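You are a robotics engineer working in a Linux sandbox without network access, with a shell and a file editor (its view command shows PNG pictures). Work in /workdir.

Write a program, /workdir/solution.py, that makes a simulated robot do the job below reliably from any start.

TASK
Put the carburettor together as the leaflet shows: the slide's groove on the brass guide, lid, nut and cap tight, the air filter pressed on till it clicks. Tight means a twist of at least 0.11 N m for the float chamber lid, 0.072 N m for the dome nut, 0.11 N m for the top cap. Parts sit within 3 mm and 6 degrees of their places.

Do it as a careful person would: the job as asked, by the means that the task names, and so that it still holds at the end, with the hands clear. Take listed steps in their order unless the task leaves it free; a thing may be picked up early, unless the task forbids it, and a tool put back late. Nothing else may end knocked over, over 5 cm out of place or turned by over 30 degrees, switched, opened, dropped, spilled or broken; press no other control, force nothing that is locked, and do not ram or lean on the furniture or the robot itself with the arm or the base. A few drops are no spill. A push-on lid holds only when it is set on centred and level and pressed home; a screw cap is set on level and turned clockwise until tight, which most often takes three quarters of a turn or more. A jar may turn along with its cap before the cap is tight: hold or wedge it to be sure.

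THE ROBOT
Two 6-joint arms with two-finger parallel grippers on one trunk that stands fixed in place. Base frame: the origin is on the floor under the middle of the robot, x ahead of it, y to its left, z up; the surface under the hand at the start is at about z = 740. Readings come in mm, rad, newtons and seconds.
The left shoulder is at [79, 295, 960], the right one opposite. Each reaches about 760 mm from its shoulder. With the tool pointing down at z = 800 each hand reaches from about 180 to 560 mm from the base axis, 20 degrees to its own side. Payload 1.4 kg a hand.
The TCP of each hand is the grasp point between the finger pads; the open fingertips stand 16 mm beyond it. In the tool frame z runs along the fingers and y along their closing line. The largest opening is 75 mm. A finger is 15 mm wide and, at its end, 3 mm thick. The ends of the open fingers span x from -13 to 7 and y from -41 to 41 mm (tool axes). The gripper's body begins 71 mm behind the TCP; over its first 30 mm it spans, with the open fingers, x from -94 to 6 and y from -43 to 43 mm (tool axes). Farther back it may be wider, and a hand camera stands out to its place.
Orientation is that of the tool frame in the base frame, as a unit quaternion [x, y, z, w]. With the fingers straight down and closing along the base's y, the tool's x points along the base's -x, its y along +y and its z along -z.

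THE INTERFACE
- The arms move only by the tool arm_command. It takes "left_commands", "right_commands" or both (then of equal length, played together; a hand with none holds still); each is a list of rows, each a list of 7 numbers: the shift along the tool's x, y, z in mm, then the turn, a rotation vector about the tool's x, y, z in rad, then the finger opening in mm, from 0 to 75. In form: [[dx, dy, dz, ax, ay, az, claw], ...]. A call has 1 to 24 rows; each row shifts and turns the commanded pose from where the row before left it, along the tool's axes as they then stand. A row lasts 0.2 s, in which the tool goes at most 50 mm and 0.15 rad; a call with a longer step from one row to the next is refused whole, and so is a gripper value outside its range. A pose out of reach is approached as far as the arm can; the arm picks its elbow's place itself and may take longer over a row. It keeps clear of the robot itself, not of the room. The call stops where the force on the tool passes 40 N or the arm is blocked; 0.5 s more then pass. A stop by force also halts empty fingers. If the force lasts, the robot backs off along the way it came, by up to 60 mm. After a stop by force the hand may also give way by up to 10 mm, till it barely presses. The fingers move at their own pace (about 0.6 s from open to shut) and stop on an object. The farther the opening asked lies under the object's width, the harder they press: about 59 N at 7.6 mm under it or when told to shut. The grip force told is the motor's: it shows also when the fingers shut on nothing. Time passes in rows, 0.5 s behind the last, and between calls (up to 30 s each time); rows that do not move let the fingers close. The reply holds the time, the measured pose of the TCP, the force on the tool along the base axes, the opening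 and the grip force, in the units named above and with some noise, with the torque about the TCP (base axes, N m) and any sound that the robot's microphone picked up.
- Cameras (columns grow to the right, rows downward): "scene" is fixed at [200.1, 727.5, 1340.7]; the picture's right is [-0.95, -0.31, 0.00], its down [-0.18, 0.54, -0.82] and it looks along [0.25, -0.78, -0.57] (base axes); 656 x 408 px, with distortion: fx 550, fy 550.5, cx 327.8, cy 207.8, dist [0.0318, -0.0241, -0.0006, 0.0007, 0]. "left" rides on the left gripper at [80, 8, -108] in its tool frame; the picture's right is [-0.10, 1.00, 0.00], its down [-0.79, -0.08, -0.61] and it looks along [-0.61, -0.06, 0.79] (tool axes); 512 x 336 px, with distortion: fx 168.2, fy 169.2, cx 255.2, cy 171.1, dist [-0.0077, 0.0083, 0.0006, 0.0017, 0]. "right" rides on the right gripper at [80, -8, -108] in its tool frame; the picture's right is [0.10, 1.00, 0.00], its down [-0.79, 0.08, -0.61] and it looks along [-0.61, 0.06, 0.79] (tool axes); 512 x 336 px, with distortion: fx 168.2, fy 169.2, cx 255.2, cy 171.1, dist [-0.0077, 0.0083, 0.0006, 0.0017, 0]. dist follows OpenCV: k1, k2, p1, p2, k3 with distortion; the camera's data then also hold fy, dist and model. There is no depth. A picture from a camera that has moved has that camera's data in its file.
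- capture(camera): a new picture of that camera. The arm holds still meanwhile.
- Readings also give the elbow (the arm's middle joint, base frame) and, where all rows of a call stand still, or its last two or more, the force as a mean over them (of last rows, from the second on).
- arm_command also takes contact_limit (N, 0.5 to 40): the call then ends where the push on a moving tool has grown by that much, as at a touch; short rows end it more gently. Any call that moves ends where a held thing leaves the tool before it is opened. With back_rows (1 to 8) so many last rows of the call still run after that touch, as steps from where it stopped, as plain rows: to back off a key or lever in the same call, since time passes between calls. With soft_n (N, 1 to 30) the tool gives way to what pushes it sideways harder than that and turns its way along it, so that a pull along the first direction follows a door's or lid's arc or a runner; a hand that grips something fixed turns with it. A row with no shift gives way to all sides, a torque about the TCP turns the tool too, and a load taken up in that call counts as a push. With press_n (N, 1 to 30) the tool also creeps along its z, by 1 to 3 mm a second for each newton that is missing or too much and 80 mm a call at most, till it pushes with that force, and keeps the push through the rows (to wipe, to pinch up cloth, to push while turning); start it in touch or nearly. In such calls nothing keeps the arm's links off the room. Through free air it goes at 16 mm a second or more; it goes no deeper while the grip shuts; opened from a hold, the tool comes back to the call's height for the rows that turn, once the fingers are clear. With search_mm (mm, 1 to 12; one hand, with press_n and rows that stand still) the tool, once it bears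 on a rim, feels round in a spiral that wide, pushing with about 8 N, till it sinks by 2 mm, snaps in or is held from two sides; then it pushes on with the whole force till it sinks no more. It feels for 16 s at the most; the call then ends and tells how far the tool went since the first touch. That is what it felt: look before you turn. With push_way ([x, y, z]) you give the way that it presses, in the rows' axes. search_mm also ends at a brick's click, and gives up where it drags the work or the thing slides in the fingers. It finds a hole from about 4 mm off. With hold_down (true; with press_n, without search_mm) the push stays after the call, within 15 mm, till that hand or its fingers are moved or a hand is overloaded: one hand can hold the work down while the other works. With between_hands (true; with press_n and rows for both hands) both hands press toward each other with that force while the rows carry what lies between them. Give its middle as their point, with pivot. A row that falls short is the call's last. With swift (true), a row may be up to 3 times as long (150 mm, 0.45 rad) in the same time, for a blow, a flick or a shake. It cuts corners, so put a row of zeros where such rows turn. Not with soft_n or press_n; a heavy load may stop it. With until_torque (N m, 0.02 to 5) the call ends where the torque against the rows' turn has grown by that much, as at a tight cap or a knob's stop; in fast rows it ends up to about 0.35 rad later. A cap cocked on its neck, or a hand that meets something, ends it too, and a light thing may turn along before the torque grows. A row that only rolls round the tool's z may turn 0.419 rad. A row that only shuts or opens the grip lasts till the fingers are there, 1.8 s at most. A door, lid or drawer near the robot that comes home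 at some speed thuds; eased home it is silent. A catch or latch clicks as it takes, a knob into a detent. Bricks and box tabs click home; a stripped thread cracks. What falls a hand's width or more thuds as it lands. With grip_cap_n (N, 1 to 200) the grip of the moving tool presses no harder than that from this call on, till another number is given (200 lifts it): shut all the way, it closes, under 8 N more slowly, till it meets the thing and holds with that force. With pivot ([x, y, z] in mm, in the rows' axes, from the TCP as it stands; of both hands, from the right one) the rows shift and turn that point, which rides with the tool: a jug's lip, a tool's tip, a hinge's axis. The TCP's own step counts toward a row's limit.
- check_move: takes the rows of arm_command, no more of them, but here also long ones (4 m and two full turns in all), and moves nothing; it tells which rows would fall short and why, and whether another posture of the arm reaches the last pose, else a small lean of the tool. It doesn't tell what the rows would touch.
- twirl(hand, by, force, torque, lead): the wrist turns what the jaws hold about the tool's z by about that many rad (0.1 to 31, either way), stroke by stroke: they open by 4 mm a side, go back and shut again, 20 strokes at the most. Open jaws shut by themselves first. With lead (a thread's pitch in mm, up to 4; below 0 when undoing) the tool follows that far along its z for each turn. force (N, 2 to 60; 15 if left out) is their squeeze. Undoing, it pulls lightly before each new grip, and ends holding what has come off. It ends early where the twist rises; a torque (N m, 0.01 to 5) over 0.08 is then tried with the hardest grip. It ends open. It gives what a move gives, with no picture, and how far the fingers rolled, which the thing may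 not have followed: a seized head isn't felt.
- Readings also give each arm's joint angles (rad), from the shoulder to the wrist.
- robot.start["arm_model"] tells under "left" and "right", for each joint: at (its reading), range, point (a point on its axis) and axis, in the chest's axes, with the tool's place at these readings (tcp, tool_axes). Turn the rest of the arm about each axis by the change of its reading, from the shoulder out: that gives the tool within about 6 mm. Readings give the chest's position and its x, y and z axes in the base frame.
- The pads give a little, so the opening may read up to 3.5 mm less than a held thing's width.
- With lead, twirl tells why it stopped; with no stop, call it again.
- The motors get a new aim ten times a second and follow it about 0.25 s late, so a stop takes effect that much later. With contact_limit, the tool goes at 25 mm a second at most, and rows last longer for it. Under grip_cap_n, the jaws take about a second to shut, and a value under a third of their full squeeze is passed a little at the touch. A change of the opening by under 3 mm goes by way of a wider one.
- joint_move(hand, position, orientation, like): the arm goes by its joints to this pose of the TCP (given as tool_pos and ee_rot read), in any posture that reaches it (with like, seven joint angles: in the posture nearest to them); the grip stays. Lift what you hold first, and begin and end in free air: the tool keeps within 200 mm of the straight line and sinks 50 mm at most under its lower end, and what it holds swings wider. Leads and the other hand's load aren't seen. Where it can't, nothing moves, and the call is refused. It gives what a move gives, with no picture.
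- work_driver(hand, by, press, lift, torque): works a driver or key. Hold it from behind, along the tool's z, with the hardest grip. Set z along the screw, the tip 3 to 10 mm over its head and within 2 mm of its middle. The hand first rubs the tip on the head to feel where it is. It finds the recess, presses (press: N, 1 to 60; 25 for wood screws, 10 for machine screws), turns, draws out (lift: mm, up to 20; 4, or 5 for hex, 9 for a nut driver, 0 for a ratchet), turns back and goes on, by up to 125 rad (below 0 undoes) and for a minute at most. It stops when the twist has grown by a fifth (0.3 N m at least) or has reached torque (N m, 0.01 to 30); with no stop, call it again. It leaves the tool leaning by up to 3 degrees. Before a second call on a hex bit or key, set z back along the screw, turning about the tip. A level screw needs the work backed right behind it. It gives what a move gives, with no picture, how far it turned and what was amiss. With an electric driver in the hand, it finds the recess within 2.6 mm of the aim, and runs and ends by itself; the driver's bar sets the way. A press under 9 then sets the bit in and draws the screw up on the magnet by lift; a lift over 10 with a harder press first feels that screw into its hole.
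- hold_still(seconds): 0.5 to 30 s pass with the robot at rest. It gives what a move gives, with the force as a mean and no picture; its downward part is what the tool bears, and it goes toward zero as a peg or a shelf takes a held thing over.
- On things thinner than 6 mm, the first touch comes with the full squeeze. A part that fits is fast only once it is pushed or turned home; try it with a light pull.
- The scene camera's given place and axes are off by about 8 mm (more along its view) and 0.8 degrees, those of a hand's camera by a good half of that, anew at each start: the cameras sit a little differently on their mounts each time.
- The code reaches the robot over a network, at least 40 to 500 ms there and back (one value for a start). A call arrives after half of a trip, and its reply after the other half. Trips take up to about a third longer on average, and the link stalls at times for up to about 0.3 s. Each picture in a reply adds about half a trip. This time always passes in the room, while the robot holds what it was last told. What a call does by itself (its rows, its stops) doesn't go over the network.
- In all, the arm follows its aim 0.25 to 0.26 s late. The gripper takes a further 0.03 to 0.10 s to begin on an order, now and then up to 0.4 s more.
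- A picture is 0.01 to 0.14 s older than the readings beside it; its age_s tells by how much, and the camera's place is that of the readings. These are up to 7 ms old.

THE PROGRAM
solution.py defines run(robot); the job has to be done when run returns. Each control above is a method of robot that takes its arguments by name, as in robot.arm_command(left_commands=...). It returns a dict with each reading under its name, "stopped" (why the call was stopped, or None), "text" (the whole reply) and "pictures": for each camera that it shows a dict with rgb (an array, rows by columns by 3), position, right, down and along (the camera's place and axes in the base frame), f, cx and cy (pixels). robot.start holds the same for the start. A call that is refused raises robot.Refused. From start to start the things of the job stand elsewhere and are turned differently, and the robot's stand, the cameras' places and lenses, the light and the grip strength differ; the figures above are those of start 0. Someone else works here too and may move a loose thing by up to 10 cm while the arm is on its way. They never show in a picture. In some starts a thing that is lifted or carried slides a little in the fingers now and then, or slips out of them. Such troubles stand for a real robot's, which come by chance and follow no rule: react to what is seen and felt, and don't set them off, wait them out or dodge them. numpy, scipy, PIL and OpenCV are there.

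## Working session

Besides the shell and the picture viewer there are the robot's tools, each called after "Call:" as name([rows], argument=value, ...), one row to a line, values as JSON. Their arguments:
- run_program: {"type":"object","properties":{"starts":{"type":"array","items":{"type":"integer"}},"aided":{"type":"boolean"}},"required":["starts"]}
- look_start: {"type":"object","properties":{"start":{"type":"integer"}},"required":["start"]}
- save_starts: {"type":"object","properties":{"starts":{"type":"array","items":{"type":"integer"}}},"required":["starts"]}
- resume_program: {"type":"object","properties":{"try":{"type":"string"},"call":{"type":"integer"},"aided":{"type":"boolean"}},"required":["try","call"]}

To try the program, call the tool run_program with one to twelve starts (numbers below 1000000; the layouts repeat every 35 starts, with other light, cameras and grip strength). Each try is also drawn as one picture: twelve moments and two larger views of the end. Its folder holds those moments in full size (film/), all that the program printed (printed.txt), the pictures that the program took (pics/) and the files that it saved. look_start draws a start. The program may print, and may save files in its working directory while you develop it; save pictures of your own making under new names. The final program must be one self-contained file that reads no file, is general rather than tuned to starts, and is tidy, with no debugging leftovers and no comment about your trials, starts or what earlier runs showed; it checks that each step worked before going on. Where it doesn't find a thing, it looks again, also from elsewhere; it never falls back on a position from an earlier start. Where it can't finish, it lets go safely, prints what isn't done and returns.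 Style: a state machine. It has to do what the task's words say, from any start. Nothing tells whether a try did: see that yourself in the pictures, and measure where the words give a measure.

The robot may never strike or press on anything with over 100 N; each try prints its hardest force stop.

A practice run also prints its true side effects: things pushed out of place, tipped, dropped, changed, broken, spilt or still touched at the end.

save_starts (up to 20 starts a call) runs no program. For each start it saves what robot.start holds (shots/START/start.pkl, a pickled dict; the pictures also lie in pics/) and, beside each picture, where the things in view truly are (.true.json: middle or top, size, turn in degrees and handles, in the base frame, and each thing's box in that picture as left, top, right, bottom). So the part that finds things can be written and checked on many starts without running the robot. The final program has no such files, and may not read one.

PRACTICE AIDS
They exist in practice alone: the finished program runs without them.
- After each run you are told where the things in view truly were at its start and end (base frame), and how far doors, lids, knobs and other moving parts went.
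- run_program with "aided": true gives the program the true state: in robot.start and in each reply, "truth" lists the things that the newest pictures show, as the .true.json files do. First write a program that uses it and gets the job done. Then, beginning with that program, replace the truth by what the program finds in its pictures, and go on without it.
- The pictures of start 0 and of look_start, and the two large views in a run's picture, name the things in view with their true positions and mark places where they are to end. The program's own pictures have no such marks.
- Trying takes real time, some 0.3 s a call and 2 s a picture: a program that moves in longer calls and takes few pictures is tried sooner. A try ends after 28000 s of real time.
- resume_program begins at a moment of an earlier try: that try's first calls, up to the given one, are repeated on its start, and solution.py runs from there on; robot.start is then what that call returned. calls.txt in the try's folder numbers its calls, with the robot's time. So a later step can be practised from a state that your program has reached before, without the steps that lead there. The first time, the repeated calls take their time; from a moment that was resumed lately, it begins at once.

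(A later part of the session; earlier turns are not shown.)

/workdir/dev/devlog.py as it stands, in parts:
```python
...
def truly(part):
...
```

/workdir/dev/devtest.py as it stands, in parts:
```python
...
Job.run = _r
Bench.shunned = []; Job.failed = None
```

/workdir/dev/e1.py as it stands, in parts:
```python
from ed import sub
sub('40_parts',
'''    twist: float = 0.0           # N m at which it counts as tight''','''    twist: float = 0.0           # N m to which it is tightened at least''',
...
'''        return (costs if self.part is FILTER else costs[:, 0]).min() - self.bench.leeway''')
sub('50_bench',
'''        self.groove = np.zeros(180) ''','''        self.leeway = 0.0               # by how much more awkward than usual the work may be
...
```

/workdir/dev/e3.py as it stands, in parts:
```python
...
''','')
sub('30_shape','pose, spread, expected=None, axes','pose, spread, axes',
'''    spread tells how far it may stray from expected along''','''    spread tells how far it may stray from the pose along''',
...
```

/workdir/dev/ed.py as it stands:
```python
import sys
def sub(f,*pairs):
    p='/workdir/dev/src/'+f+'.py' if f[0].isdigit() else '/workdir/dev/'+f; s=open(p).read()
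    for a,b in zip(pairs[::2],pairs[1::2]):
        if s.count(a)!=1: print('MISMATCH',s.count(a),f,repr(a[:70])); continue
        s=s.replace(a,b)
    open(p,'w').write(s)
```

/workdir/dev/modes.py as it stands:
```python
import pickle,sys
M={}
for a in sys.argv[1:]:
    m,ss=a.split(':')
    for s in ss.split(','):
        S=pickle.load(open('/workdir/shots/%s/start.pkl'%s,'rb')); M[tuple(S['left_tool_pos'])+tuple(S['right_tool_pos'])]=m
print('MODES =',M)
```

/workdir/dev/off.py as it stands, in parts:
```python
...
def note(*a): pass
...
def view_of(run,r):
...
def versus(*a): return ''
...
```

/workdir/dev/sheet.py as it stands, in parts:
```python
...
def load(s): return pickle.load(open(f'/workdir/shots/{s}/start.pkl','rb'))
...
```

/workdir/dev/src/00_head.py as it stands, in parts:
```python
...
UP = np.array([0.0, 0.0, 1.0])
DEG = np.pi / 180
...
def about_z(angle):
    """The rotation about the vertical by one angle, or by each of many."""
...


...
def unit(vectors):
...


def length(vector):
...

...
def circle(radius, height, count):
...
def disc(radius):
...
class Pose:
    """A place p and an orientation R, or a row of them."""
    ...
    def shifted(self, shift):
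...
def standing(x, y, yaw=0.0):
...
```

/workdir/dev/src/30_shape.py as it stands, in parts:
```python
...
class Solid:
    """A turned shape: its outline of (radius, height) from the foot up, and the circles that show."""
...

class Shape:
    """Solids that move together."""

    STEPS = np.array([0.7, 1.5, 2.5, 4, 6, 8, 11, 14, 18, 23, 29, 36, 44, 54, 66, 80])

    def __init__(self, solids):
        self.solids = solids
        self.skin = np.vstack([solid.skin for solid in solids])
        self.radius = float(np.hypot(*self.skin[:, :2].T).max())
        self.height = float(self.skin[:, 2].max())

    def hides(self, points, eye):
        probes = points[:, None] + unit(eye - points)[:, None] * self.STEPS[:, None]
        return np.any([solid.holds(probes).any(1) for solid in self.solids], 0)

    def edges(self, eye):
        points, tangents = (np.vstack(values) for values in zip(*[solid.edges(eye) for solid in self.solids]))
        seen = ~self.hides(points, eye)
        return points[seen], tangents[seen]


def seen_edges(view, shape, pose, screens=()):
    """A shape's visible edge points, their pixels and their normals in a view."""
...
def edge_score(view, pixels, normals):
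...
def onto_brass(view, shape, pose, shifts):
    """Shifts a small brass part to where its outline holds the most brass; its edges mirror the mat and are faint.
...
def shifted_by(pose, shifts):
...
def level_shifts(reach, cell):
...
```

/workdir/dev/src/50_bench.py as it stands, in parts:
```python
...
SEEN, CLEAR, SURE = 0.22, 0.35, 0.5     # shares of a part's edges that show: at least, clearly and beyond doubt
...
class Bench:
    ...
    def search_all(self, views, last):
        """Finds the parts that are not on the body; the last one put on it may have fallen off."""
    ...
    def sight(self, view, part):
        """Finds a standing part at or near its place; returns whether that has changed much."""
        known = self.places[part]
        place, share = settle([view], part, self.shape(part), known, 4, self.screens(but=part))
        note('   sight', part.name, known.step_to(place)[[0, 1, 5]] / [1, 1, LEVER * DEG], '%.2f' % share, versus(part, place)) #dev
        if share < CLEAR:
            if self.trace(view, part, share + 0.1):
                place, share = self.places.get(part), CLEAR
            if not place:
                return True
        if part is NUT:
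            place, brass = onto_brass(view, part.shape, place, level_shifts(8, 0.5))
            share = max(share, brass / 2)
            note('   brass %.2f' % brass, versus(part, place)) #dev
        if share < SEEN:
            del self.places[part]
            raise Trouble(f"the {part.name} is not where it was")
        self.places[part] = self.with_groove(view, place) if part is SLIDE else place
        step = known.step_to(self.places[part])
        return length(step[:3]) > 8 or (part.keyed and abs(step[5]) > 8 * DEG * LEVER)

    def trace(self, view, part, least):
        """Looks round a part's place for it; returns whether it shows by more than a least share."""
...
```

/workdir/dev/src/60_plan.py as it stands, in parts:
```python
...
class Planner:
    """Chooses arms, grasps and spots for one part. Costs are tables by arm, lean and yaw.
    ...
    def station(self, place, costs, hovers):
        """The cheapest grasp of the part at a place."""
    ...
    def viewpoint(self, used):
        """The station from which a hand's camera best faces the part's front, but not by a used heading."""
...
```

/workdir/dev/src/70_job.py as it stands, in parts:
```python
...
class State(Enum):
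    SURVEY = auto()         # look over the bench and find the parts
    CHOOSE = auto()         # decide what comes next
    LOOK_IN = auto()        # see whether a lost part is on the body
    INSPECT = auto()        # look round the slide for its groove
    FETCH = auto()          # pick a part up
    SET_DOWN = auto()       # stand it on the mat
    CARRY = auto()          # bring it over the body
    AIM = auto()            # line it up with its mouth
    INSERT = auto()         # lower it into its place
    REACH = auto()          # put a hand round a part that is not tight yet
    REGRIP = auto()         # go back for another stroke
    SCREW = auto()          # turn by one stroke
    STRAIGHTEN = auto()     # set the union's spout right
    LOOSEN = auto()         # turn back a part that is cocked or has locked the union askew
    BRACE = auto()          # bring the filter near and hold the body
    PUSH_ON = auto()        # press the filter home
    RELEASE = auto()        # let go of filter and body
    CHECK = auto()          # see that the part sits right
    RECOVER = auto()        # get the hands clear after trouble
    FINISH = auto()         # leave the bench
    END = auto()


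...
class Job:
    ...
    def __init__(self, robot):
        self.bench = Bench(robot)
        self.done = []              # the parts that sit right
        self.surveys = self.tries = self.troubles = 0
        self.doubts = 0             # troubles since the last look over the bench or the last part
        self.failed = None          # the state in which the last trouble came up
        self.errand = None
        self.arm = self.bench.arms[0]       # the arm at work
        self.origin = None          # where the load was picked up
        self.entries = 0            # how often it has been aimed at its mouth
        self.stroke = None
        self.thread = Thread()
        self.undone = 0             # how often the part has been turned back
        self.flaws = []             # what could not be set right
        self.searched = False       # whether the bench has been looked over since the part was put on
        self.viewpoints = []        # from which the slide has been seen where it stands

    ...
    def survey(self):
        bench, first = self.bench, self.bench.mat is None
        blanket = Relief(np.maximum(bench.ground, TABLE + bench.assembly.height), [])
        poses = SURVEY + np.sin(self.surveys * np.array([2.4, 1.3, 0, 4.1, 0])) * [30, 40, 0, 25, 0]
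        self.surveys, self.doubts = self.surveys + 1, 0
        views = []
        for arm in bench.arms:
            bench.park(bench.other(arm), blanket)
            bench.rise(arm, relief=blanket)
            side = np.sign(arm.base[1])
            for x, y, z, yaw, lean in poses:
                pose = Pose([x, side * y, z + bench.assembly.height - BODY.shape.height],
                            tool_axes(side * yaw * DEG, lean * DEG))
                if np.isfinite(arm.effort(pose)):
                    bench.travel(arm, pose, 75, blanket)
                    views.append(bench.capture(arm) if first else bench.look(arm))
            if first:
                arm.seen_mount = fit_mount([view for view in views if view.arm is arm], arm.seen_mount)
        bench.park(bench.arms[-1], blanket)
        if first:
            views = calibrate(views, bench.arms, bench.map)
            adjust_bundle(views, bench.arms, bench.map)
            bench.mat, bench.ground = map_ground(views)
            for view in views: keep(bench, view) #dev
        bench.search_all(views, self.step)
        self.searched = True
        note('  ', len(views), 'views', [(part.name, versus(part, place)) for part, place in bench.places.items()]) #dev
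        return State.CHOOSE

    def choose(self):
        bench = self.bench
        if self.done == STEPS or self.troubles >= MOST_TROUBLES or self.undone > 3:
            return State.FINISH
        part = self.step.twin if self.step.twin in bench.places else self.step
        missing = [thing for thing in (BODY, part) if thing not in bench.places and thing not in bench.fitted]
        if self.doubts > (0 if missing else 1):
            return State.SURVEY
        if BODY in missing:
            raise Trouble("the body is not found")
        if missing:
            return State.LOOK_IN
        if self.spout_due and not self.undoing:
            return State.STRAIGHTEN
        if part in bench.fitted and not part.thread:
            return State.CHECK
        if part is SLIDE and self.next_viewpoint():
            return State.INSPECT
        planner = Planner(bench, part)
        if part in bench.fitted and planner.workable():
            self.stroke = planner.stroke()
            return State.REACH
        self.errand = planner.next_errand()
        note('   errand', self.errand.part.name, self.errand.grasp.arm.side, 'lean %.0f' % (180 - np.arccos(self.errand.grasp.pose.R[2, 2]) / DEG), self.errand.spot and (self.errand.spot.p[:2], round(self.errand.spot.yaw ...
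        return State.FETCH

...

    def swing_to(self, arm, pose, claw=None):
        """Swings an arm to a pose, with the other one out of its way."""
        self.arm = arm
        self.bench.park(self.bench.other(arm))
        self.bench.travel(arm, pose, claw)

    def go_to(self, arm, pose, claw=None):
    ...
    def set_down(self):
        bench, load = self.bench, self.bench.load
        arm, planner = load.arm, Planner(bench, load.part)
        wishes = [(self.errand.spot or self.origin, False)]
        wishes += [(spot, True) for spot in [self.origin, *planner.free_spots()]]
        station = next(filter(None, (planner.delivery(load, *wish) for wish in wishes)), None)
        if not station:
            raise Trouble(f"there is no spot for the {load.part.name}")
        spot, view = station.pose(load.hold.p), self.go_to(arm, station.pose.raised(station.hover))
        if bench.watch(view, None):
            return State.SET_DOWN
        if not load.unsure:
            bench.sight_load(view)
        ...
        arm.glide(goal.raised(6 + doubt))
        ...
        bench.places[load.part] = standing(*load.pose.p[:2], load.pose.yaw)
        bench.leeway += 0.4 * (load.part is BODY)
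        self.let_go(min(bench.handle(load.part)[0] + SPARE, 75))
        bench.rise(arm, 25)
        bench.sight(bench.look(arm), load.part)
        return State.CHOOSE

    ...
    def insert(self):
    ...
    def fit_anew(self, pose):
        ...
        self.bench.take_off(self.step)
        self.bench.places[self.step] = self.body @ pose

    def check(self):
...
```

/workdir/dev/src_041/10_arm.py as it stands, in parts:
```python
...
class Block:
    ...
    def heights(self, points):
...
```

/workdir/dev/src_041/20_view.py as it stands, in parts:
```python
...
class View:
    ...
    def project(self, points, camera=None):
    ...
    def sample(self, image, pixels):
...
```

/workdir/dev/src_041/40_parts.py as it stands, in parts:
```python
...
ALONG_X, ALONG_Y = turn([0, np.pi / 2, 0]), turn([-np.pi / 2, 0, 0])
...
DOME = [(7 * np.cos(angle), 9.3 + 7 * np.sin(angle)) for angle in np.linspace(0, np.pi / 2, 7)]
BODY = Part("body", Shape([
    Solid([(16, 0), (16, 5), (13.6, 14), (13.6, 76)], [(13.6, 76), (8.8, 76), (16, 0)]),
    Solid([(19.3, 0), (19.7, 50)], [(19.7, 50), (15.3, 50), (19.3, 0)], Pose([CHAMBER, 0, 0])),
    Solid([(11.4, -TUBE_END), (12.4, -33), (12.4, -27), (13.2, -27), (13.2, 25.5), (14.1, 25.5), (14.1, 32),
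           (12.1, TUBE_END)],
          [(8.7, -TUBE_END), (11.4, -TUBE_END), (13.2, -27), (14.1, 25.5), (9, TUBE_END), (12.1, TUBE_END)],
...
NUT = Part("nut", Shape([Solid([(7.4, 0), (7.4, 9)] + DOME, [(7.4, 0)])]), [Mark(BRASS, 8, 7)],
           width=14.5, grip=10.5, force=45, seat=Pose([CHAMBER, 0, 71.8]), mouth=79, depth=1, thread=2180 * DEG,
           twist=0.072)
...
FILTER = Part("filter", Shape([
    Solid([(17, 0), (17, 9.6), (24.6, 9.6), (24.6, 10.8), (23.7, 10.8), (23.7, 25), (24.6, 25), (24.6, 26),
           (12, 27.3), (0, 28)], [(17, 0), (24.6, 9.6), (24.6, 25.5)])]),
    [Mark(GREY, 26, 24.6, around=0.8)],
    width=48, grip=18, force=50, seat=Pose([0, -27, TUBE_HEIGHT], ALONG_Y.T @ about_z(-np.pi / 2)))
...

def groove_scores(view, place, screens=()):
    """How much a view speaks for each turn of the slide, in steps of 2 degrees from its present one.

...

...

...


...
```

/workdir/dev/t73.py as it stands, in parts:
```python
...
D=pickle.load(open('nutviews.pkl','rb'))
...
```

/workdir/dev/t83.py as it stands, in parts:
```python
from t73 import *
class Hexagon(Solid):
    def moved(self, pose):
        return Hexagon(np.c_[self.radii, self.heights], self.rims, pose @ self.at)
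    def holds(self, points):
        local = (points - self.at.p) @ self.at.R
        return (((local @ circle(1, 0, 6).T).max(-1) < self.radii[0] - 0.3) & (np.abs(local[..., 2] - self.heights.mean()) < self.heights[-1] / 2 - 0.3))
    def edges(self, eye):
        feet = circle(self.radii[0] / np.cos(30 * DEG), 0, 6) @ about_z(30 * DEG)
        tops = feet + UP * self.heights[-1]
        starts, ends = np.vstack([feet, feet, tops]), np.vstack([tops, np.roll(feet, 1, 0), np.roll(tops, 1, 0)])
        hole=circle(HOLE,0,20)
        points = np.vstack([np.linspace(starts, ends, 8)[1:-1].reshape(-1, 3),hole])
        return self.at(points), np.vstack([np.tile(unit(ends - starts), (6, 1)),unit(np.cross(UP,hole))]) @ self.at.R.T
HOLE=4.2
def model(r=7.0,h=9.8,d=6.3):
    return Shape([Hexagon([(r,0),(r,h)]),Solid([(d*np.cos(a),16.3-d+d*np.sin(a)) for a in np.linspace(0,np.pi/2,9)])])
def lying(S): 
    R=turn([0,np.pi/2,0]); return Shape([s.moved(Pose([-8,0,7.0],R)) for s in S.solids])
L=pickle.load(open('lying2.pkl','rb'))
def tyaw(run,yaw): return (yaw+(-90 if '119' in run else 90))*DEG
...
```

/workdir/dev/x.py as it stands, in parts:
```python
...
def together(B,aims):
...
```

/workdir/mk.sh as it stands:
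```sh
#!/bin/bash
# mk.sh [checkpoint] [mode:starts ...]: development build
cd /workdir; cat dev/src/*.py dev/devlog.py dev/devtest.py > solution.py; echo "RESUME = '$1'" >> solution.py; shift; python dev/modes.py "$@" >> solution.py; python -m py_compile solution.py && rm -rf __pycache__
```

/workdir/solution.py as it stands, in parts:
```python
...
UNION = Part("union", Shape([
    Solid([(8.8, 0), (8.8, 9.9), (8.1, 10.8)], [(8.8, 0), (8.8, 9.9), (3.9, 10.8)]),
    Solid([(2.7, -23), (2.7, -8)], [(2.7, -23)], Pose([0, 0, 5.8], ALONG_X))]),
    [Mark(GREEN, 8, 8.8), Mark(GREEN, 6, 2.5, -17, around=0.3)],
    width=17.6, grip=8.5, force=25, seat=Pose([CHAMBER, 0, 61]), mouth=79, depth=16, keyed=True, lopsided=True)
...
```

```bash
cd /workdir/dev; python - <<'E'
import pickle,numpy as np,collections
R=pickle.load(open('hyp.pkl','rb'))
for w in ((1,0,2),(1,0,1),(1,0,0)):
    acc=collections.defaultdict(list)
    for k,run,n,x,yaw,d,H in R:
        s=(H*np.array(w)[None,:,None]).sum(1).max(1); acc[k,run].append(s)
        if '043' in run and k=='L' and w==(1,0,2): print(n,'%.2f'%(s[:36].max()-s[36:].max()),int((s[:36].argmax()*10-np.degrees(yaw)+180)%360-180),end=' | ')
    print(); print(w,sorted(round(float((np.mean(a,0)[:36].max()-np.mean(a,0)[36:].max())),2) for k,a in acc.items() if k[0]=='S' and len(a)>=2))
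E
python - <<'E'
import sys; sys.path.insert(0,'/workdir/dev')
import os; os.chdir('/workdir/dev')
from ed import sub
sub('30_shape','''class Shape:
    """Solids that move together."""
''','''class Hexagon(Solid):
    """A solid with six flats, one of them toward x; its outline gives their distance from the axis."""

    def holds(self, points):
        local = (points - self.at.p) @ self.at.R
        return (((local @ circle(1, 0, 6).T).max(-1) < self.radii[0] - 0.3)
                & (np.abs(local[..., 2] - self.heights.mean()) < self.heights[-1] / 2 - 0.3))

    def edges(self, _):
        feet = circle(self.radii[0] / np.cos(30 * DEG), 0, 6) @ about_z(30 * DEG)
        tops, bore = feet + UP * self.heights[-1], circle(*self.rims[0], 20)
        starts, ends = np.vstack([feet, feet, tops]), np.vstack([tops, np.roll(feet, 1, 0), np.roll(tops, 1, 0)])
        points = np.vstack([*np.linspace(starts, ends, 8)[1:-1], bore])
        return self.at(points), unit(np.vstack([ends - starts] * 6 + [np.cross(UP, bore)])) @ self.at.R.T


class Shape:
    """Solids that move together."""
''')
sub('40_parts','''def groove_scores(view''','''# The nut with its flats, standing at 6 turns and lying at 36.
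FACETED_NUT = Shape([Hexagon([(7, 0), (7, 9.8)], [(4.2, 0)]), Solid(np.multiply(DOME, [0.9, 0.9]) + [0, 1.6])])
NUT_POSTURES = [(kind, Pose(R=about_z(yaw * DEG)), rest) for kind, rest, most in
                ((NUT, Pose(), 60), (NUT.twin, Pose([-8, 0, 7], ALONG_X), 360)) for yaw in range(0, most, 10)]


def posture_scores(view, centre):
    """How much a view speaks for each posture of the nut: by its edges, and by the brass along its outline."""
    brass = cv2.morphologyEx(np.clip((view.yellow - 0.3) / 0.15, 0, 1), cv2.MORPH_CLOSE, disc(2))
    scores = []
    for kind, facing, rest in NUT_POSTURES:
        pose = (facing @ rest).shifted(centre)
        points, pixels, normals = seen_edges(view, FACETED_NUT, pose)
        moved = view.project(shifted_by(pose, level_shifts(3.6, 0.6))(points))
        corners = pixels[np.resize(ConvexHull(pixels).vertices, len(ConvexHull(pixels).vertices) + 1)]
        marks = np.r_[0, np.cumsum(np.linalg.norm(np.diff(corners, axis=0), axis=1))]
        outline = np.stack([np.interp(np.arange(40) / 40 * marks[-1], marks, way) for way in corners.T], 1)
        outward, outlines = unit(outline - outline.mean(0)), outline + (moved - pixels).mean(1)[:, None]
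        contrast = view.sample(brass, outlines - outward) - view.sample(brass, outlines + outward)
        scores.append((edge_score(view, moved, normals).mean(1) + 2 * contrast.mean(1)).max() + 0.05 * (kind is not NUT))
    return np.array(scores)


def groove_scores(view''')
sub('40_parts','''        corners = pixels[np.resize(ConvexHull(pixels).vertices, len(ConvexHull(pixels).vertices) + 1)]
''','''        corners = pixels[ConvexHull(pixels).vertices]
        corners = np.vstack([corners, corners[0]])
''')
sub('40_parts','''        scores.append((edge_score(view, moved, normals).mean(1) + 2 * contrast.mean(1)).max() + 0.05 * (kind is not NUT))
''','''        totals = edge_score(view, moved, normals).mean(1) + 2 * contrast.mean(1)
        scores.append(totals.max() + 0.05 * (kind is not NUT))
''')
E
grep -n "yellow" src/20_view.py | head -5
cat > t88.py <<'E'
from t73 import *
import collections
L=pickle.load(open('lying2.pkl','rb')); acc=collections.defaultdict(list)
def tyaw(run,yaw): return (yaw+(-90 if '119' in run else 90))
for run,r,X,yaw in L:
    v=view_of(run,r); c=onto_brass(v,NUT.twin.shape,standing(*X[:2],0),level_shifts(8,.5))[0]
    acc[run,round(X[0],-1),round(tyaw(run,yaw),-1)].append(posture_scores(v,c.p))
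for k,a in acc.items():
    s=np.mean(a,0); print(k,len(a),'yaw',s[6:].argmax()*10,'margin %.2f'%(s[6:].max()-s[:6].max()))
acc=collections.defaultdict(list)
for kind,run,r in D[::2]:
    if kind!='stand' or 'nut' not in r['places']: continue
    v=view_of(run,r); P=Pose(*r['places']['nut'])
    if r['truth']['nut']['tilt']>5 or length(P.p[:2]-r['truth']['nut']['centre'][:2])>15: continue
    c,b=onto_brass(v,NUT.shape,P,level_shifts(8,.5))
    if b: acc[run].append(posture_scores(v,c.p))
print(sorted((round(float(np.mean(a,0)[6:].max()-np.mean(a,0)[:6].max()),2),len(a)) for a in acc.values())[-25:],len(acc))
E
python t88.py
```

```text
655 -0.07 -1 | 657 -0.24 -151 | 661 -0.15 -111 | 678 -0.13 -101 | 680 -0.33 -161 | 683 -0.06 -101 | 686 -0.20 9 | 688 -0.02 9 | 698 0.32 -1 | 700 0.26 9 | 749 -0.36 0 | 751 -0.29 160 | 753 -0.05 -150 | 755 0.14 -160 | 758 -0.12 -100 | 760 -0.36 -160 | 763 -0.02 0 | 766 0.13 10 | 768 0.33 0 | 772 -0.07 -100 | 774 -0.55 -90 | 776 -0.11 170 | 783 -0.01 -100 | 
(1, 0, 2) [-0.51, -0.49, -0.44, -0.41, -0.4, -0.39, -0.37, -0.35, -0.34, -0.33, -0.33, -0.32, -0.29, -0.28, -0.27, -0.24, -0.23, -0.21, -0.2, -0.15, -0.15, -0.14, -0.11, -0.1, -0.06, -0.04, -0.01]

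(1, 0, 1) [-0.29, -0.26, -0.24, -0.23, -0.22, -0.21, -0.21, -0.2, -0.2, -0.19, -0.18, -0.17, -0.17, -0.16, -0.14, -0.14, -0.14, -0.13, -0.11, -0.11, -0.09, -0.09, -0.08, -0.06, -0.05, -0.01, -0.0]

(1, 0, 0) [-0.1, -0.09, -0.08, -0.08, -0.06, -0.06, -0.05, -0.05, -0.05, -0.05, -0.05, -0.04, -0.03, -0.03, -0.03, -0.03, -0.03, -0.02, -0.02, -0.02, -0.02, -0.02, -0.0, 0.0, 0.0, -0.0, 0.05]
30:        self.red, self.yellow = smooth[..., 0] - smooth[..., 1], smooth[..., 1] - smooth[..., 2]
31:        bench = (self.red > 0.13) & (self.red < 0.42) & (self.yellow > 0.08) & (self.yellow < 0.42)
68:        red, yellow, red_spread, yellow_spread = colour
70:                      - ((self.sample(self.yellow, pixels) - yellow) / yellow_spread) ** 2)
('037_start13', np.float64(350.0), -80.0) 13 yaw 290 margin 0.25
('042_start119', np.float64(270.0), 70.0) 9 yaw 70 margin 0.23
('042_start119', np.float64(360.0), 0.0) 5 yaw 0 margin 0.26
('043_start222', np.float64(300.0), 10.0) 22 yaw 10 margin 0.05
('043_start222', np.float64(300.0), 20.0) 1 yaw 170 margin 0.05
[(-0.23, 3), (-0.23, 4), (-0.2, 1), (-0.19, 2), (-0.18, 1), (-0.18, 2), (-0.15, 2), (-0.14, 2), (-0.12, 1), (-0.11, 1), (-0.1, 2), (-0.08, 1), (-0.07, 1), (-0.06, 1), (-0.06, 4), (-0.04, 1), (-0.01, 1), (0.02, 1), (0.02, 1), (0.05, 1), (0.06, 1), (0.07, 1), (0.1, 1), (0.21, 1), (0.23, 1)] 56
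```

```bash
cd /workdir/dev; python - <<'E'
from ed import sub
sub('50_bench','''        if share < CLEAR:
            if self.trace(view, part, share + 0.1):
                place, share = self.places.get(part), CLEAR
            if not place:
                return True
        if part is NUT:
            place, brass = onto_brass(view, part.shape, place, level_shifts(8, 0.5))
            share = max(share, brass / 2)
            note('   brass %.2f' % brass, versus(part, place)) #dev
''','''        if NUT in (part, part.twin):
            brassy, brass = onto_brass(view, part.shape, known, level_shifts(10, 0.5))
            place, share = (brassy, SURE) if brass else (place, share)
            note('   brass %.2f' % brass, versus(part, place)) #dev
        if share < CLEAR and self.trace(view, part, share + 0.1):
            if part not in self.places:
                return True
            place, share = self.places[part], CLEAR
''')
sub('70_job','''    FETCH = auto() ''','''    STUDY = auto()          # look round a nut that may have toppled
    FETCH = auto() ''')
sub('70_job','''        self.viewpoints = []        # from''','''        self.nut_seen_as = NUT      # standing or toppled; None while that is in doubt
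        self.viewpoints = []        # from''')
sub('70_job','''        bench.search_all(views, self.step)
        self.searched = True
''','''        bench.search_all(views, self.step)
        self.searched = True
        self.doubt_nut()
''')
sub('70_job','''            return State.INSPECT
        planner = Planner(bench, part)
''','''            return State.INSPECT
        if self.step is NUT and part is not self.nut_seen_as and part in bench.places:
            return State.STUDY
        planner = Planner(bench, part)
''')
sub('70_job','''    def swing_to(self, arm''','''    def doubt_nut(self):
        if self.step is NUT:
            self.nut_seen_as = None

    def study(self):
        bench, stations, scores = self.bench, [], 0
        part = NUT.twin if NUT.twin in bench.places else NUT
        while len(stations) < 5 and (station := Planner(bench, part).viewpoint(stations)):
            stations.append(station)
            view = self.go_to(station.arm, station.pose, 75)
            if bench.sight(view, part):
                return State.CHOOSE
            scores = scores + posture_scores(view, bench.places[part].p)
            note('   posture', np.argmax(scores) * 10 - 60, '%.2f' % (scores[6:].max() - scores[:6].max()), truly(NUT)) #dev
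        if stations:
            centre, (part, facing, _) = bench.places.pop(part).p, NUT_POSTURES[np.argmax(scores)]
            bench.places[part] = facing.shifted(centre)
        self.nut_seen_as = part
        return State.CHOOSE

    def swing_to(self, arm''')
sub('70_job','''        bench.leeway += 0.4 * (load.part is BODY)
''','''        bench.leeway += 0.4 * (load.part is BODY)
        if load.unsure:
            self.doubt_nut()
''')
sub('70_job','''        bench, load = self.bench, self.bench.load
        if load and load.part is FILTER''','''        bench, load = self.bench, self.bench.load
        self.doubt_nut()
        if load and load.part is FILTER''')
sub('70_job','''        self.bench.places[self.step] = self.body @ pose
''','''        self.bench.places[self.step], self.nut_seen_as = self.body @ pose, NUT
''')
E
grep -n "def step" -A3 src/70_job.py; sed -n 255,299p src/60_plan.py; sed -n 118,135p src/60_plan.py
```

```text
114:    def step(self):
115-        return STEPS[len(self.done)]
116-
117-    @property
                return self.errand(costs, hovers, body)
        return None

    def clearing_errand(self):
        """Takes away a thing that keeps the hands from the part."""
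        places = self.bench.places
        for other in sorted(places, key=lambda other: length(places[other].p - places[self.part].p))[1:]:
            costs, hovers = Planner(self.bench, self.part, without=other).picks()
            if np.isfinite(costs.min()):
                hand = self.station(places[self.part], costs, hovers).pose(hand_skin(75))
                planner = Planner(self.bench, other, reserved=hand[hand[:, 2] < TABLE + 110])
                step = self.part.twin if self.part.righted else self.part
                errand = planner.body_errand(step) if other is BODY else planner.part_errand(aside=True)
                if errand:
                    return errand
        return None

    def next_errand(self):
        """The errand that brings the part nearer to its seat."""
        if self.part.righted or self.workable():
            errand = self.part_errand() or self.clearing_errand()
        else:
            errand = Planner(self.bench, BODY).body_errand(self.part)
        if not errand:
            raise Trouble(f"no arm can bring the {self.part.name} and the body together")
        return errand

    def stroke(self, arm=None):
        """The best way to turn the part on its thread, or the way from where an arm's hand is."""
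        body = self.bench.places[BODY]
        costs, hovers = self.table(self.fittings, body)
        index, yaw = np.unravel_index(costs[:, 0].argmin(), costs[:, 0].shape)
        if arm:
            index = self.bench.arms.index(arm)
            yaw = round((arm.pose.yaw + np.pi - body.yaw) / YAWS[1]) % len(YAWS)
        arm = self.bench.arms[index]
        span = self.spans(arm, body, self.grasps[0])[1][yaw]
        return Stroke(arm, self.grasps[0][yaw], max(span, 2 * YAWS[1]), hovers[index, 0, yaw])

    def regrasp(self):
        """The station for gripping the part where it sits on the body."""
        place = self.bench.places[BODY] @ self.bench.fitted[self.part]
        costs, hovers = self.table(self.standings, place)
        costs[:, 2:] = np.inf
        return self.station(place, costs, hovers) if np.isfinite(costs.min()) else None
    def table(self, rating, *arguments):
        """Costs and hovers of a rating for both arms and all grasps."""
        rated = np.array([[rating(arm, *arguments, holds) for holds in self.grasps] for arm in self.bench.arms])
        return rated[:, :, 0] + LEAN_COSTS[:, None] + self.yaw_costs, rated[:, :, 1]

    def fit_costs(self, body):
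        """What fitting costs with each grasp; a toppled part needs one that leaves room to swing it up."""
        costs = np.full((2, len(LEANS), len(YAWS)), np.inf)
        if self.part.righted:
            costs[:, LEANS.argmin(), 0] = costs[:, LEANS.argmax(), len(YAWS) // 2] = 0
        elif self.part is FILTER:
            costs[:, -1] = [[self.push_cost(arm, body)] for arm in self.bench.arms]
        else:
            leans = 1 if self.part.thread else 2
            costs[:, :leans] = self.table(self.fittings, body)[0][:, :leans]
        return costs

    # -- where the body has to stand
```

```bash
cd /workdir/dev; python - <<'E'
from ed import sub
sub('70_job','''        if self.step is NUT:
            self.nut_seen_as = None''','''        if self.done[-1:] == [UNION]:
            self.nut_seen_as = None''')
E
sed -i 's/^Bench.shunned = \[\]; Job.failed = None/Bench.shunned = []; Job.failed = None; Job.nut_seen_as = NUT/' devtest.py; tail -3 /workdir/solution.py; python final.py; /workdir/mk.sh /workdir/runs/042_start222/ck0600.pkl; echo "Job.failed = State.REGRIP" >> /workdir/solution.py; tail -3 /workdir/solution.py; head -8 /workdir/runs/043*/log.txt | cut -c1-140
```

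```text
RESUME = '/workdir/runs/042_start222/ck0600.pkl'
MODES = {}
Job.failed = State.REGRIP
never read: []
undefined: set()
2726 lines
RESUME = '/workdir/runs/042_start222/ck0600.pkl'
MODES = {}
Job.failed = State.REGRIP
 600     0 RECOVER nut
 605  1036 LOOK_IN nut
 606  1036    sight body [-0.2 -0.4  0.3] 0.42 vs(6.0 -2.8 0.0 y-0)
 608  1040    sight body [-0.1  0.1  0. ] 0.46 vs(5.9 -2.7 0.0 y0)
 611  1048    sight body [ 0.3  0.2 -0.4] 0.47 vs(6.3 -2.6 0.0 y-0)
 613  1051    sight body [-0.  -0.4 -0.7] 0.41 vs(6.5 -3.1 0.0 y-1)
 613  1051 TROUBLE LOOK_IN the nut is not on the body
 613  1051 RECOVER nut
```

Call:
resume_program(try="042_start222", call=600, aided=true)

```text
start 222: the program ran to its end; ended at 2492 s after 742 calls; force stops 1, the hardest at 44 N; side effects: none; picture: runs/044_start222/film.png
truly, at the start (base frame, mm): carburettor body middle [452.0, 124.0, 778.0], turned -78.0 degrees; brass float middle [529.0, 190.0, 758.0], turned 30.0 degrees; fuel union middle [342.0, 256.0, 745.0], turned -174.0 degrees; throttle slide middle [250.0, -60.0, 757.0], turned 36.0 degrees; slide spring middle [276.0, 48.0, 755.0], turned -4.0 degrees; float chamber lid middle [467.0, 24.0, 757.0], turned 148.0 degrees; dome nut middle [264.0, 3.0, 748.0], turned -128.0 degrees; top cap middle [425.0, -61.0, 754.0], turned -3.0 degrees; air filter middle [317.0, 155.0, 754.0], turned -102.0 degrees; sprocket middle [525.0, 390.0, 761.0], turned -70.0 degrees; wheel hub middle [525.0, 555.0, 768.0], turned -90.0 degrees
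truly, at the end (base frame, mm): carburettor body middle [429.0, 115.0, 778.0], turned -175.0 degrees; fuel union middle [461.0, 122.0, 807.0], turned -176.0 degrees; float chamber lid middle [454.0, 121.0, 802.0], turned 129.0 degrees; dome nut middle [454.0, 121.0, 820.0], turned 97.0 degrees; top cap middle [408.0, 117.0, 825.0], turned -101.0 degrees; air filter middle [405.0, 157.0, 774.0], turned 5.0 degrees; sprocket middle [525.0, 390.0, 761.0], turned -70.0 degrees; wheel hub middle [525.0, 555.0, 768.0], turned -90.0 degrees
LOOK_IN: the nut is not on the body
SET_DOWN: the arm stopped: stopped in row 6 (left hand): the force on the tool passed its limit at 44 N (the readings are from after the stop); the commanded pose is now the measured one
The carburettor is put together.
sli@1041 spr@1115 cap@1162 fil@1279 @1337 calls 1342 pics 156 real 2119 s cpu 90
```

```bash
cd /workdir/runs/044*; grep -n "errand\|opening\|TROUBLE\|posture\|stood" log.txt | head -48 | cut -c1-170
```

```text
7: 613  1051 TROUBLE LOOK_IN the nut is not on the body
32: 656  1177    posture 230 0.05 TRUE(nut 295,185 z-4 y-79 t90)
35: 658  1181    posture 220 0.19 TRUE(nut 295,185 z-4 y-79 t90)
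44: 664  1202    posture 20 0.25 TRUE(nut 295,185 z-4 y-79 t90)
47: 666  1205    posture 20 0.70 TRUE(nut 295,185 z-4 y-79 t90)
56: 672  1222    posture 20 0.37 TRUE(nut 295,185 z-4 y-79 t90)
59: 674  1226    posture 190 0.13 TRUE(nut 295,185 z-4 y-79 t90)
62: 676  1232    posture 20 0.49 TRUE(nut 295,185 z-4 y-79 t90)
69: 682  1246    posture 20 0.48 TRUE(nut 295,185 z-4 y-79 t90)
72: 684  1250    posture 20 0.47 TRUE(nut 295,185 z-4 y-79 t90)
75: 686  1256    posture 20 0.66 TRUE(nut 295,185 z-4 y-79 t90)
90: 694  1276    posture 20 0.25 TRUE(nut 295,185 z-4 y-79 t90)
93: 696  1280    posture 20 0.68 TRUE(nut 295,185 z-4 y-79 t90)
96: 699  1289    posture 20 0.69 TRUE(nut 295,185 z-4 y-79 t90)
99: 702  1297    posture 10 1.08 TRUE(nut 295,185 z-4 y-79 t90)
102: 704  1302    posture 10 1.13 TRUE(nut 295,185 z-4 y-79 t90)
104: 704  1302    errand filter left lean 0 (array([340.,   0.]), 0)
108: 714  1320    grip miss [-0.6  0.9 -1.1] opening 47.3
112: 729  1344    stood [338.9   1.  739.5]
115: 733  1348    errand toppled nut left lean 20 None
121: 745  1368    grip miss [ 0.2 -0.1 -0.5] opening 15.0
124: 761  1403 TROUBLE SET_DOWN the arm stopped: stopped in row 6 (left hand): the force on the tool passed its limit at 44 N (the readings are from after the stop); the 
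127: 775  1429    stood [299.7 183.1 739.3]
134: 783  1448    posture -20 -0.08 TRUE(nut 293,188 z0 y116 t0)
137: 785  1452    posture -30 -0.29 TRUE(nut 293,188 z0 y116 t0)
140: 787  1456    posture -40 -0.68 TRUE(nut 293,188 z0 y116 t0)
143: 789  1460    posture -40 -1.07 TRUE(nut 293,188 z0 y116 t0)
146: 791  1464    posture -40 -1.30 TRUE(nut 293,188 z0 y116 t0)
148: 791  1464    errand nut left lean 0 None
154: 799  1480    grip miss [ 0.6 -0.5  0.5] opening 14.8
178: 831  1535    grip miss [-0.6 -0.5 -0.7] opening 14.7
183: 842  1556    grip miss [-0.2 -0.   1.1] opening 14.8
188: 852  1577    grip miss [-0.1  0.2 -1. ] opening 14.7
193: 860  1594    grip miss [-1.   0.1 -0.1] opening 14.8
198: 875  1621    grip miss [-0.2  0.2 -1.2] opening 14.8
203: 888  1645    grip miss [-0.1 -0.2  0.7] opening 14.8
208: 895  1661    grip miss [-0.6  0.3 -1. ] opening 14.8
213: 903  1678    grip miss [-0.9 -0.5 -1.2] opening 14.8
218: 910  1694    grip miss [ 0.   0.1 -0.5] opening 14.8
223: 917  1709    grip miss [ 0.3  0.4 -0.6] opening 14.8
228: 924  1725    grip miss [-0.8 -0.4  1.5] opening 14.8
233: 932  1742    grip miss [-0.4  0.6  0. ] opening 14.8
238: 939  1758    grip miss [-0.9  0.   0.3] opening 14.8
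243: 947  1776    grip miss [ 0.1 -0.2  0.4] opening 15.0
248: 954  1791    grip miss [ 0.6 -0.8 -0. ] opening 14.8
253: 964  1812    grip miss [ 0.3 -0.2 -0.4] opening 15.0
258: 973  1831    grip miss [-0.8  0.3 -1.3] opening 14.8
279: 998  1884    grip miss [ 1.1 -0.2 -0.9] opening 16.9
```

```bash
cd /workdir/runs/044*; sed -n '28,44p;76,90p;115,132p;270,280p' log.txt | cut -c1-190; cd /workdir/dev; cat t69.py | head -20; python t69.py 044_start222 748 763 left | cut -c1-170
```

```text
 653  1156 CHOOSE nut
 653  1156 STUDY nut
 656  1177    sight nut [-5.7 -2.5  0. ] 0.47 vs(-0.6 -4.5 1.1 TILT90)
 656  1177    brass 0.00 vs(-0.6 -4.5 1.1 TILT90)
 656  1177    posture 230 0.05 TRUE(nut 295,185 z-4 y-79 t90)
 658  1181    sight nut [ 6.4 -2.3  0. ] 0.45 vs(5.8 -6.7 1.1 TILT90)
 658  1181    brass 0.65 vs(5.5 -3.0 1.1 TILT90)
 658  1181    posture 220 0.19 TRUE(nut 295,185 z-4 y-79 t90)
 661  1190    sight nut [-1.9 -0.7  0. ] 0.29 vs(3.6 -3.7 1.1 TILT90)
 661  1190    brass 0.00 vs(3.6 -3.7 1.1 TILT90)
 661  1190    search nut [298.6 181.3] 0.27 0.15
 661  1190    search toppled nut [300.8 181.9] 0.49 0.28
 661  1190 CHOOSE nut
 661  1190 STUDY nut
 664  1202    sight toppled nut [ 0.5  1.  -1. ] 0.59 vs(6 -2 tilt 90 yaw -79 mine 6)
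 664  1202    brass 0.00 vs(6 -2 tilt 90 yaw -79 mine 6)
 664  1202    posture 20 0.25 TRUE(nut 295,185 z-4 y-79 t90)
 689  1264    sight toppled nut [  5.7   3.1 -10. ] 0.26 vs(9 2 tilt 90 yaw -79 mine 124)
 689  1264    brass 0.00 vs(9 2 tilt 90 yaw -79 mine 124)
 689  1264    search nut [298. 183.] 0.44 0.11
 689  1264    search toppled nut [295.1 180.5] 0.36 0.18
 689  1264 CHOOSE nut
 689  1264 STUDY nut
 692  1273    sight nut [ 0.2 -3.2  0. ] 0.28 vs(3.2 -5.2 1.1 TILT90)
 692  1273    brass 0.00 vs(3.2 -5.2 1.1 TILT90)
 692  1273    search nut [297.6 183.2] 0.40 0.10
 692  1273    search toppled nut [301.  182.9] 0.49 0.25
 692  1273 CHOOSE nut
 692  1273 STUDY nut
 694  1276    sight toppled nut [0.2 0.9 5.4] 0.53 vs(6 -1 tilt 90 yaw -79 mine 13)
 694  1276    brass 0.00 vs(6 -1 tilt 90 yaw -79 mine 13)
 694  1276    posture 20 0.25 TRUE(nut 295,185 z-4 y-79 t90)
 733  1348    errand toppled nut left lean 20 None
 733  1348 FETCH nut
 736  1355    sight toppled nut [0.5 1.  8.7] 0.35 vs(5 -1 tilt 90 yaw -79 mine 18)
 736  1355    brass 0.79 vs(5 -2 tilt 90 yaw -79 mine 10)
 738  1358    sight toppled nut [-0.  -0.8 -7.9] 0.34 vs(5 -3 tilt 90 yaw -79 mine 2)
 738  1358    brass 0.77 vs(6 -2 tilt 90 yaw -79 mine 10)
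 745  1368    grip miss [ 0.2 -0.1 -0.5] opening 15.0
 748  1372 SET_DOWN nut
 759  1402    [arm_command] {'stopped': 'stopped in row 6 (left hand): the force on the tool passed its limit at 44 N (the readings are from after the stop); the commanded pose is now the me
 761  1403 TROUBLE SET_DOWN the arm stopped: stopped in row 6 (left hand): the force on the tool passed its limit at 44 N (the readings are from after the stop); the commanded pose is now th
 761  1403 RECOVER nut
 764  1407 SET_DOWN nut
 775  1429    stood [299.7 183.1 739.3]
 779  1433    sight nut [-1.7  2.2  0. ] 0.46 vs(4.9 -2.8 0.1)
 779  1433    brass 0.71 vs(5.0 -2.4 0.1)
 779  1433 CHOOSE nut
 779  1433 STUDY nut
 783  1448    sight nut [-0.2  0.2  0. ] 0.50 vs(4.8 -2.2 0.1)
 984  1852 CHOOSE nut
 984  1852 STRAIGHTEN nut
 986  1858    sight body [-0.1 -0.1  0.5] 0.48 vs(6.2 -2.9 0.0 y-0)
 986  1858    spout -31.2 TRUE(uni 456,147 z61 y-147 t0) TRUE(bod 443,118 z0 y-114 t0)
 988  1862    sight body [-0.5  0.2 -0.3] 0.46 vs(5.8 -2.7 0.0 y-1)
 988  1862    spout -31.8 TRUE(uni 456,147 z61 y-147 t0) TRUE(bod 443,118 z0 y-114 t0)
 991  1870    sight body [ 0.6  0.4 -0.1] 0.52 vs(6.5 -2.4 0.0 y-1)
 991  1870    spout -31.1 TRUE(uni 456,147 z61 y-147 t0) TRUE(bod 443,118 z0 y-114 t0)
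 994  1877    sight body [-0.3 -0.4  0.2] 0.45 vs(6.1 -2.7 0.0 y-1)
 998  1884    grip miss [ 1.1 -0.2 -0.9] opening 16.9
1003  1890    sight body [ 0.3 -0.7  0.9] 0.48 vs(6.2 -2.9 0.0 y-1)
from off import *
run,a,b=sys.argv[1],int(sys.argv[2]),int(sys.argv[3])
f=open('/workdir/runs/%s/calls.pkl'%run,'rb'); side=sys.argv[4]
while True:
    try: n,name,st,o,arms=pickle.load(f)
    except EOFError: break
    if a<=n<=b and side+'_tool_pos' in o:
        q=np.array(o[side+'_joint angles'])[Arm.JOINTS]; aim,bias,fr=arms[side]
        print(n,name[:7],st,np.array(o[side+'_tool_pos']),'F',np.array(o[side+'_ft_force']),'lag',((aim-q)*1000).round(),'bias',(bias*1000).round(),'fr',(fr*1000).round())
748 arm_com FETCH [297.3 188.6 803.1] F [-0.1  0.2 -5.3] lag [ -5. -36. -13.  28.  -7.  -4.] bias [-4. -8.  4.  2. -5. -5.] fr [11. 32. 10. 26. 18. 12.]
749 arm_com SET_DOWN [356.9 177.6 850.9] F [ 8.5 -3.1 -0.9] lag [ -279.  -312.   948. -1127.  -679.  -978.] bias [-4. -7.  1.  3. -5. -5.] fr [11. 31. 11. 26. 18. 12.]
750 arm_com SET_DOWN [332.  191.2 802.5] F [ 6.9 -1.4 -3.2] lag [-127. -137.  396. -481. -300. -416.] bias [-4. -7.  1.  3. -5. -5.] fr [11. 31. 11. 26. 18. 12.]
751 arm_com SET_DOWN [301.3 193.6 800.1] F [ 4.9 -1.4 -3.4] lag [-17. -17.   9. -12. -29. -22.] bias [-4. -7.  1.  3. -5. -5.] fr [11. 31. 11. 26. 18. 12.]
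753 arm_com SET_DOWN [293.3 193.6 759.5] F [ 1.7 -0.2  5. ] lag [-18.  20.   5. -15. -25. -20.] bias [-5. -2. -1.  6. -6. -6.] fr [12. 26. 11. 24. 21. 13.]
754 arm_com SET_DOWN [293.2 194.3 755.3] F [ 0.  -1.   5.2] lag [-17.  16.   5. -11. -25. -20.] bias [-6. -3. -3.  6. -6. -6.] fr [13. 25. 10. 24. 21. 14.]
755 arm_com SET_DOWN [292.9 194.  751.2] F [ 1.9 -1.   5.5] lag [-17.  19.   3.  -8. -25. -20.] bias [-6. -3. -3.  6. -6. -6.] fr [13. 25. 10. 24. 21. 14.]
756 arm_com SET_DOWN [292.6 195.  746.8] F [-3.8 -0.9  7.2] lag [-10.  19. -11. -27. -18. -11.] bias [-6. -3. -3.  6. -6. -6.] fr [13. 25. 10. 24. 21. 14.]
757 arm_com SET_DOWN [293.4 192.8 746.1] F [-5.8  8.5 22.6] lag [ 13.  38.  -9. -37.  28.  11.] bias [-6. -3. -3.  6. -6. -6.] fr [13. 25. 10. 24. 21. 14.]
758 arm_com SET_DOWN [294.4 192.9 746.2] F [-7.2  9.8 31.5] lag [ 12.  55. -11. -42.  23.   4.] bias [-6. -3. -3.  6. -6. -6.] fr [13. 25. 10. 24. 21. 14.]
759 arm_com SET_DOWN [295.3 193.3 746.4] F [-1.8 -0.8  6.7] lag [ 12.  69. -15. -42.  19. -34.] bias [-6. -3. -3.  6. -6. -6.] fr [13. 25. 10. 24. 21. 14.]
760 joint_m SET_DOWN [295.5 193.5 746.5] F [-1.5  1.1  4.1] lag [ 1. -2.  1.  2. -1.  0.] bias [-6. -3. -3.  6. -6. -6.] fr [13. 25. 10. 24. 21. 14.]
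761 joint_m SET_DOWN [295.5 193.5 746.5] F [-0.5  0.8  1.7] lag [ 1. -2.  1.  2. -1.  0.] bias [-6. -3. -3.  6. -6. -6.] fr [13. 25. 10. 24. 21. 14.]
762 arm_com RECOVER [297.1 193.2 765.1] F [ 0.9 -0.5 -6.7] lag [  1. -25.  -0.  25.   1.   0.] bias [-6. -3. -3.  6. -6. -6.] fr [13. 25. 10. 24. 21. 14.]
763 arm_com RECOVER [296.7 193.2 765. ] F [ 0.7  0.6 -8.6] lag [  1. -25.  -0.  23.   1.   0.] bias [-6. -2. -3.  5. -6. -6.] fr [13. 25. 10. 23. 21. 14.]
```

```bash
cd /workdir/dev; grep -n "def lower" -A26 src/10_arm.py;  grep -n "def trim" -A32 src/10_arm.py; grep -n "def edge" -A22 src/10_arm.py; python t69.py 044_start222 764 778 left | cut -c1-110
```

```text
382:    def lower(self, depth):
383-        """Lowers the tool straight down, but not far against a hindrance; returns the depth that is missing."""
384-        start, asked, sunk = self.pose, 0.0, 0.0
385-        while sunk < depth - 0.7 and asked < sunk + 7:
386-            asked = max(asked, sunk) + np.clip(depth + 0.5 - max(asked, sunk), 2.5, 4)
387-            self.glide(start.raised(-asked), 2.5, free=False)
388-            sunk = start.p[2] - self.pose.p[2]
389-        return depth - sunk
390-
391-    def miss(self, goal, point=(0, 0, 0)):
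392-        """The shift that takes a point of the tool to where it is at goal."""
393-        return goal(point) - self.pose(point)
394-
395-    def trim(self, goal, allowed, point=(0, 0, 0), spare=None, tries=8):
396-        """Nudges single joints till a point of the tool is at its goal.
397-
398-        allowed: the miss that may remain along and about the base axes (mm and degrees).
399-        spare: a joint that will take up its share of the miss later, which may be 3 mm."""
400-        scale = np.array(allowed, float) * [1, 1, 1, DEG * LEVER, DEG * LEVER, DEG * LEVER]
401-        for attempt in range(tries + 1):
402-            q, pose = self.q, self.pose
403-            miss = np.r_[self.miss(goal, point), pose.step_to(goal)[3:]]
404-            J = self.jacobian(q + self.offsets, self.chain(q + self.offsets)[0](point))[1]
405-            weights = np.diag(1 / scale)
406-            if spare is not None:
407-                way = J[:, spare] / length(J[:3, spare])
408-                share = way * [1, 1, 1, 0, 0, 0]
395:    def trim(self, goal, allowed, point=(0, 0, 0), spare=None, tries=8):
396-        """Nudges single joints till a point of the tool is at its goal.
397-
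398-        allowed: the miss that may remain along and about the base axes (mm and degrees).
399-        spare: a joint that will take up its share of the miss later, which may be 3 mm."""
400-        scale = np.array(allowed, float) * [1, 1, 1, DEG * LEVER, DEG * LEVER, DEG * LEVER]
401-        for attempt in range(tries + 1):
402-            q, pose = self.q, self.pose
403-            miss = np.r_[self.miss(goal, point), pose.step_to(goal)[3:]]
404-            J = self.jacobian(q + self.offsets, self.chain(q + self.offsets)[0](point))[1]
405-            weights = np.diag(1 / scale)
406-            if spare is not None:
407-                way = J[:, spare] / length(J[:3, spare])
408-                share = way * [1, 1, 1, 0, 0, 0]
409-                weights = np.vstack([weights @ (np.eye(6) - np.outer(way, share)), share / 3])
410-            miss, J = weights @ miss, weights @ J
411-            there = np.abs(miss).max() < 1 + 0.1 * attempt
412-            if there or attempt == tries:
413-                return there
414-            best = (np.inf, None)
415-            for choice in np.mgrid[(slice(2),) * 6].reshape(6, -1).T[1:].astype(bool):
416-                A, step = J[:, choice], np.zeros(6)
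417-                step[choice] = np.linalg.solve(A.T @ A + 20 * np.eye(choice.sum()), A.T @ miss)
418-                noise = ((A * self.SCATTER[choice]) ** 2).sum()
419-                cost = ((miss - J @ step) ** 4).sum() ** 0.5 + 0.4 * noise + 0.02 * choice.sum()
420-                best = min(best, (cost, step), key=lambda option: option[0])
421-            self.nudge(best[1])
422-
423-    def nudge(self, step):
424-        """Turns joints by small angles; a step too small to break a joint loose starts with one back."""
425-        goal, small = self.q + step, (step != 0) & (np.abs(step) < 0.008)
426-        if small.any():
427-            self.follow([np.where(small, goal + 0.014 * np.sign(self.jacobian(goal)[1][2] + 1e-9), self.q)] * 2)
366:    def edge(self, goal, point, joints):
367-        """Moves a point of the tool a short way toward its goal with some joints; the others stay put."""
368-        q = self.q
369-        J = self.jacobian(q + self.offsets, self.chain(q + self.offsets)[0](point))[1][:, joints]
370-        weights = np.array([1, 1, 1, 0.2, 0.2, 0.2])
371-        step = np.zeros(6)
372-        step[joints] = np.linalg.lstsq(J * weights[:, None], np.r_[self.miss(goal, point), 0, 0, 0], rcond=None)[0]
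373-        count = int(length(self.miss(goal, point)) / 2) + 1
374-        self.follow(list(np.linspace(q, q + step, count + 1)[1:]), free=False)
375-
376-    def arc(self, centre, angle):
377-        """Joint angles that take the tool round an upright axis, as far as the arm reaches."""
378-        poses = turned_by(self.pose, np.linspace(0, angle, int(abs(angle) / 0.11) + 2)[1:], centre)
379-        reachable = np.cumprod(self.room(self.postures(poses)) > 0.01).sum()
380-        return [self.solve(pose) for pose in poses[:max(reachable, 1)]]
381-
382-    def lower(self, depth):
383-        """Lowers the tool straight down, but not far against a hindrance; returns the depth that is missing."""
384-        start, asked, sunk = self.pose, 0.0, 0.0
385-        while sunk < depth - 0.7 and asked < sunk + 7:
386-            asked = max(asked, sunk) + np.clip(depth + 0.5 - max(asked, sunk), 2.5, 4)
387-            self.glide(start.raised(-asked), 2.5, free=False)
388-            sunk = start.p[2] - self.pose.p[2]
764 arm_com RECOVER [296.7 193.2 765. ] F [ 1.2  0.2 -7.1] lag [  1. -25.  -0.  23.   1.   0.] bias [-6. -2. -
765 arm_com SET_DOWN [300.9 195.8 776.8] F [-5.1 -4.7  2.6] lag [ -22.   31. -166.  383.  -53. -296.] bias [-6
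766 arm_com SET_DOWN [302.7 194.3 801.6] F [-5.2 -4.   1.7] lag [ -6.  15. -15.  31. -18. -26.] bias [-6. -2. 
768 arm_com SET_DOWN [297.9 194.  768.7] F [-0.7 -0.4  4.7] lag [ 12.  14.   9. -35.  16.  -1.] bias [-4. -3. 
769 arm_com SET_DOWN [298.8 194.2 767. ] F [-0.9  2.2  3.3] lag [ 11.  14.  11. -33.  14.  21.] bias [-3. -4. 
770 arm_com SET_DOWN [297.8 194.3 762.1] F [-1.2  1.1  3.8] lag [ 11.  12.   9. -30.  12.  21.] bias [-2. -4. 
771 arm_com SET_DOWN [298.4 194.4 757.5] F [-0.3  2.   4.7] lag [ 11.  14.   9. -28.  12.  14.] bias [-2. -4. 
772 arm_com SET_DOWN [298.1 193.4 754.3] F [-1.8  0.8  6.2] lag [  8.  20.   9. -35.  12. -14.] bias [-2. -4. 
773 arm_com SET_DOWN [298.8 194.9 753.9] F [0.2 0.3 8.9] lag [-11.  29.   7. -41.  25.   3.] bias [-2. -4. -3.
774 arm_com SET_DOWN [299.  195.  753.9] F [-2.  -4.  12.3] lag [-11.  38.   7. -51.  25. -25.] bias [-2. -4. 
775 arm_com SET_DOWN [299.  195.1 753.9] F [-3.  -4.6 17. ] lag [-11.  48.   9. -60.  25. -25.] bias [-2. -4. 
776 arm_com SET_DOWN [298.1 194.5 754.3] F [ 2.2 -0.7  0.1] lag [ 1. -6. -2. -3. -6. -4.] bias [-2. -4. -3. -1
777 arm_com SET_DOWN [297.5 194.5 754.5] F [ 1.2  0.5 -2.1] lag [ 1. -6. -4. -6. -6. -4.] bias [-2. -4. -3. -1
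778 arm_com SET_DOWN [297.6 194.3 782.6] F [-1.   0.5 -5.4] lag [  1. -27. -13.  26.  -6.  -2.] bias [-2. -4. 
```

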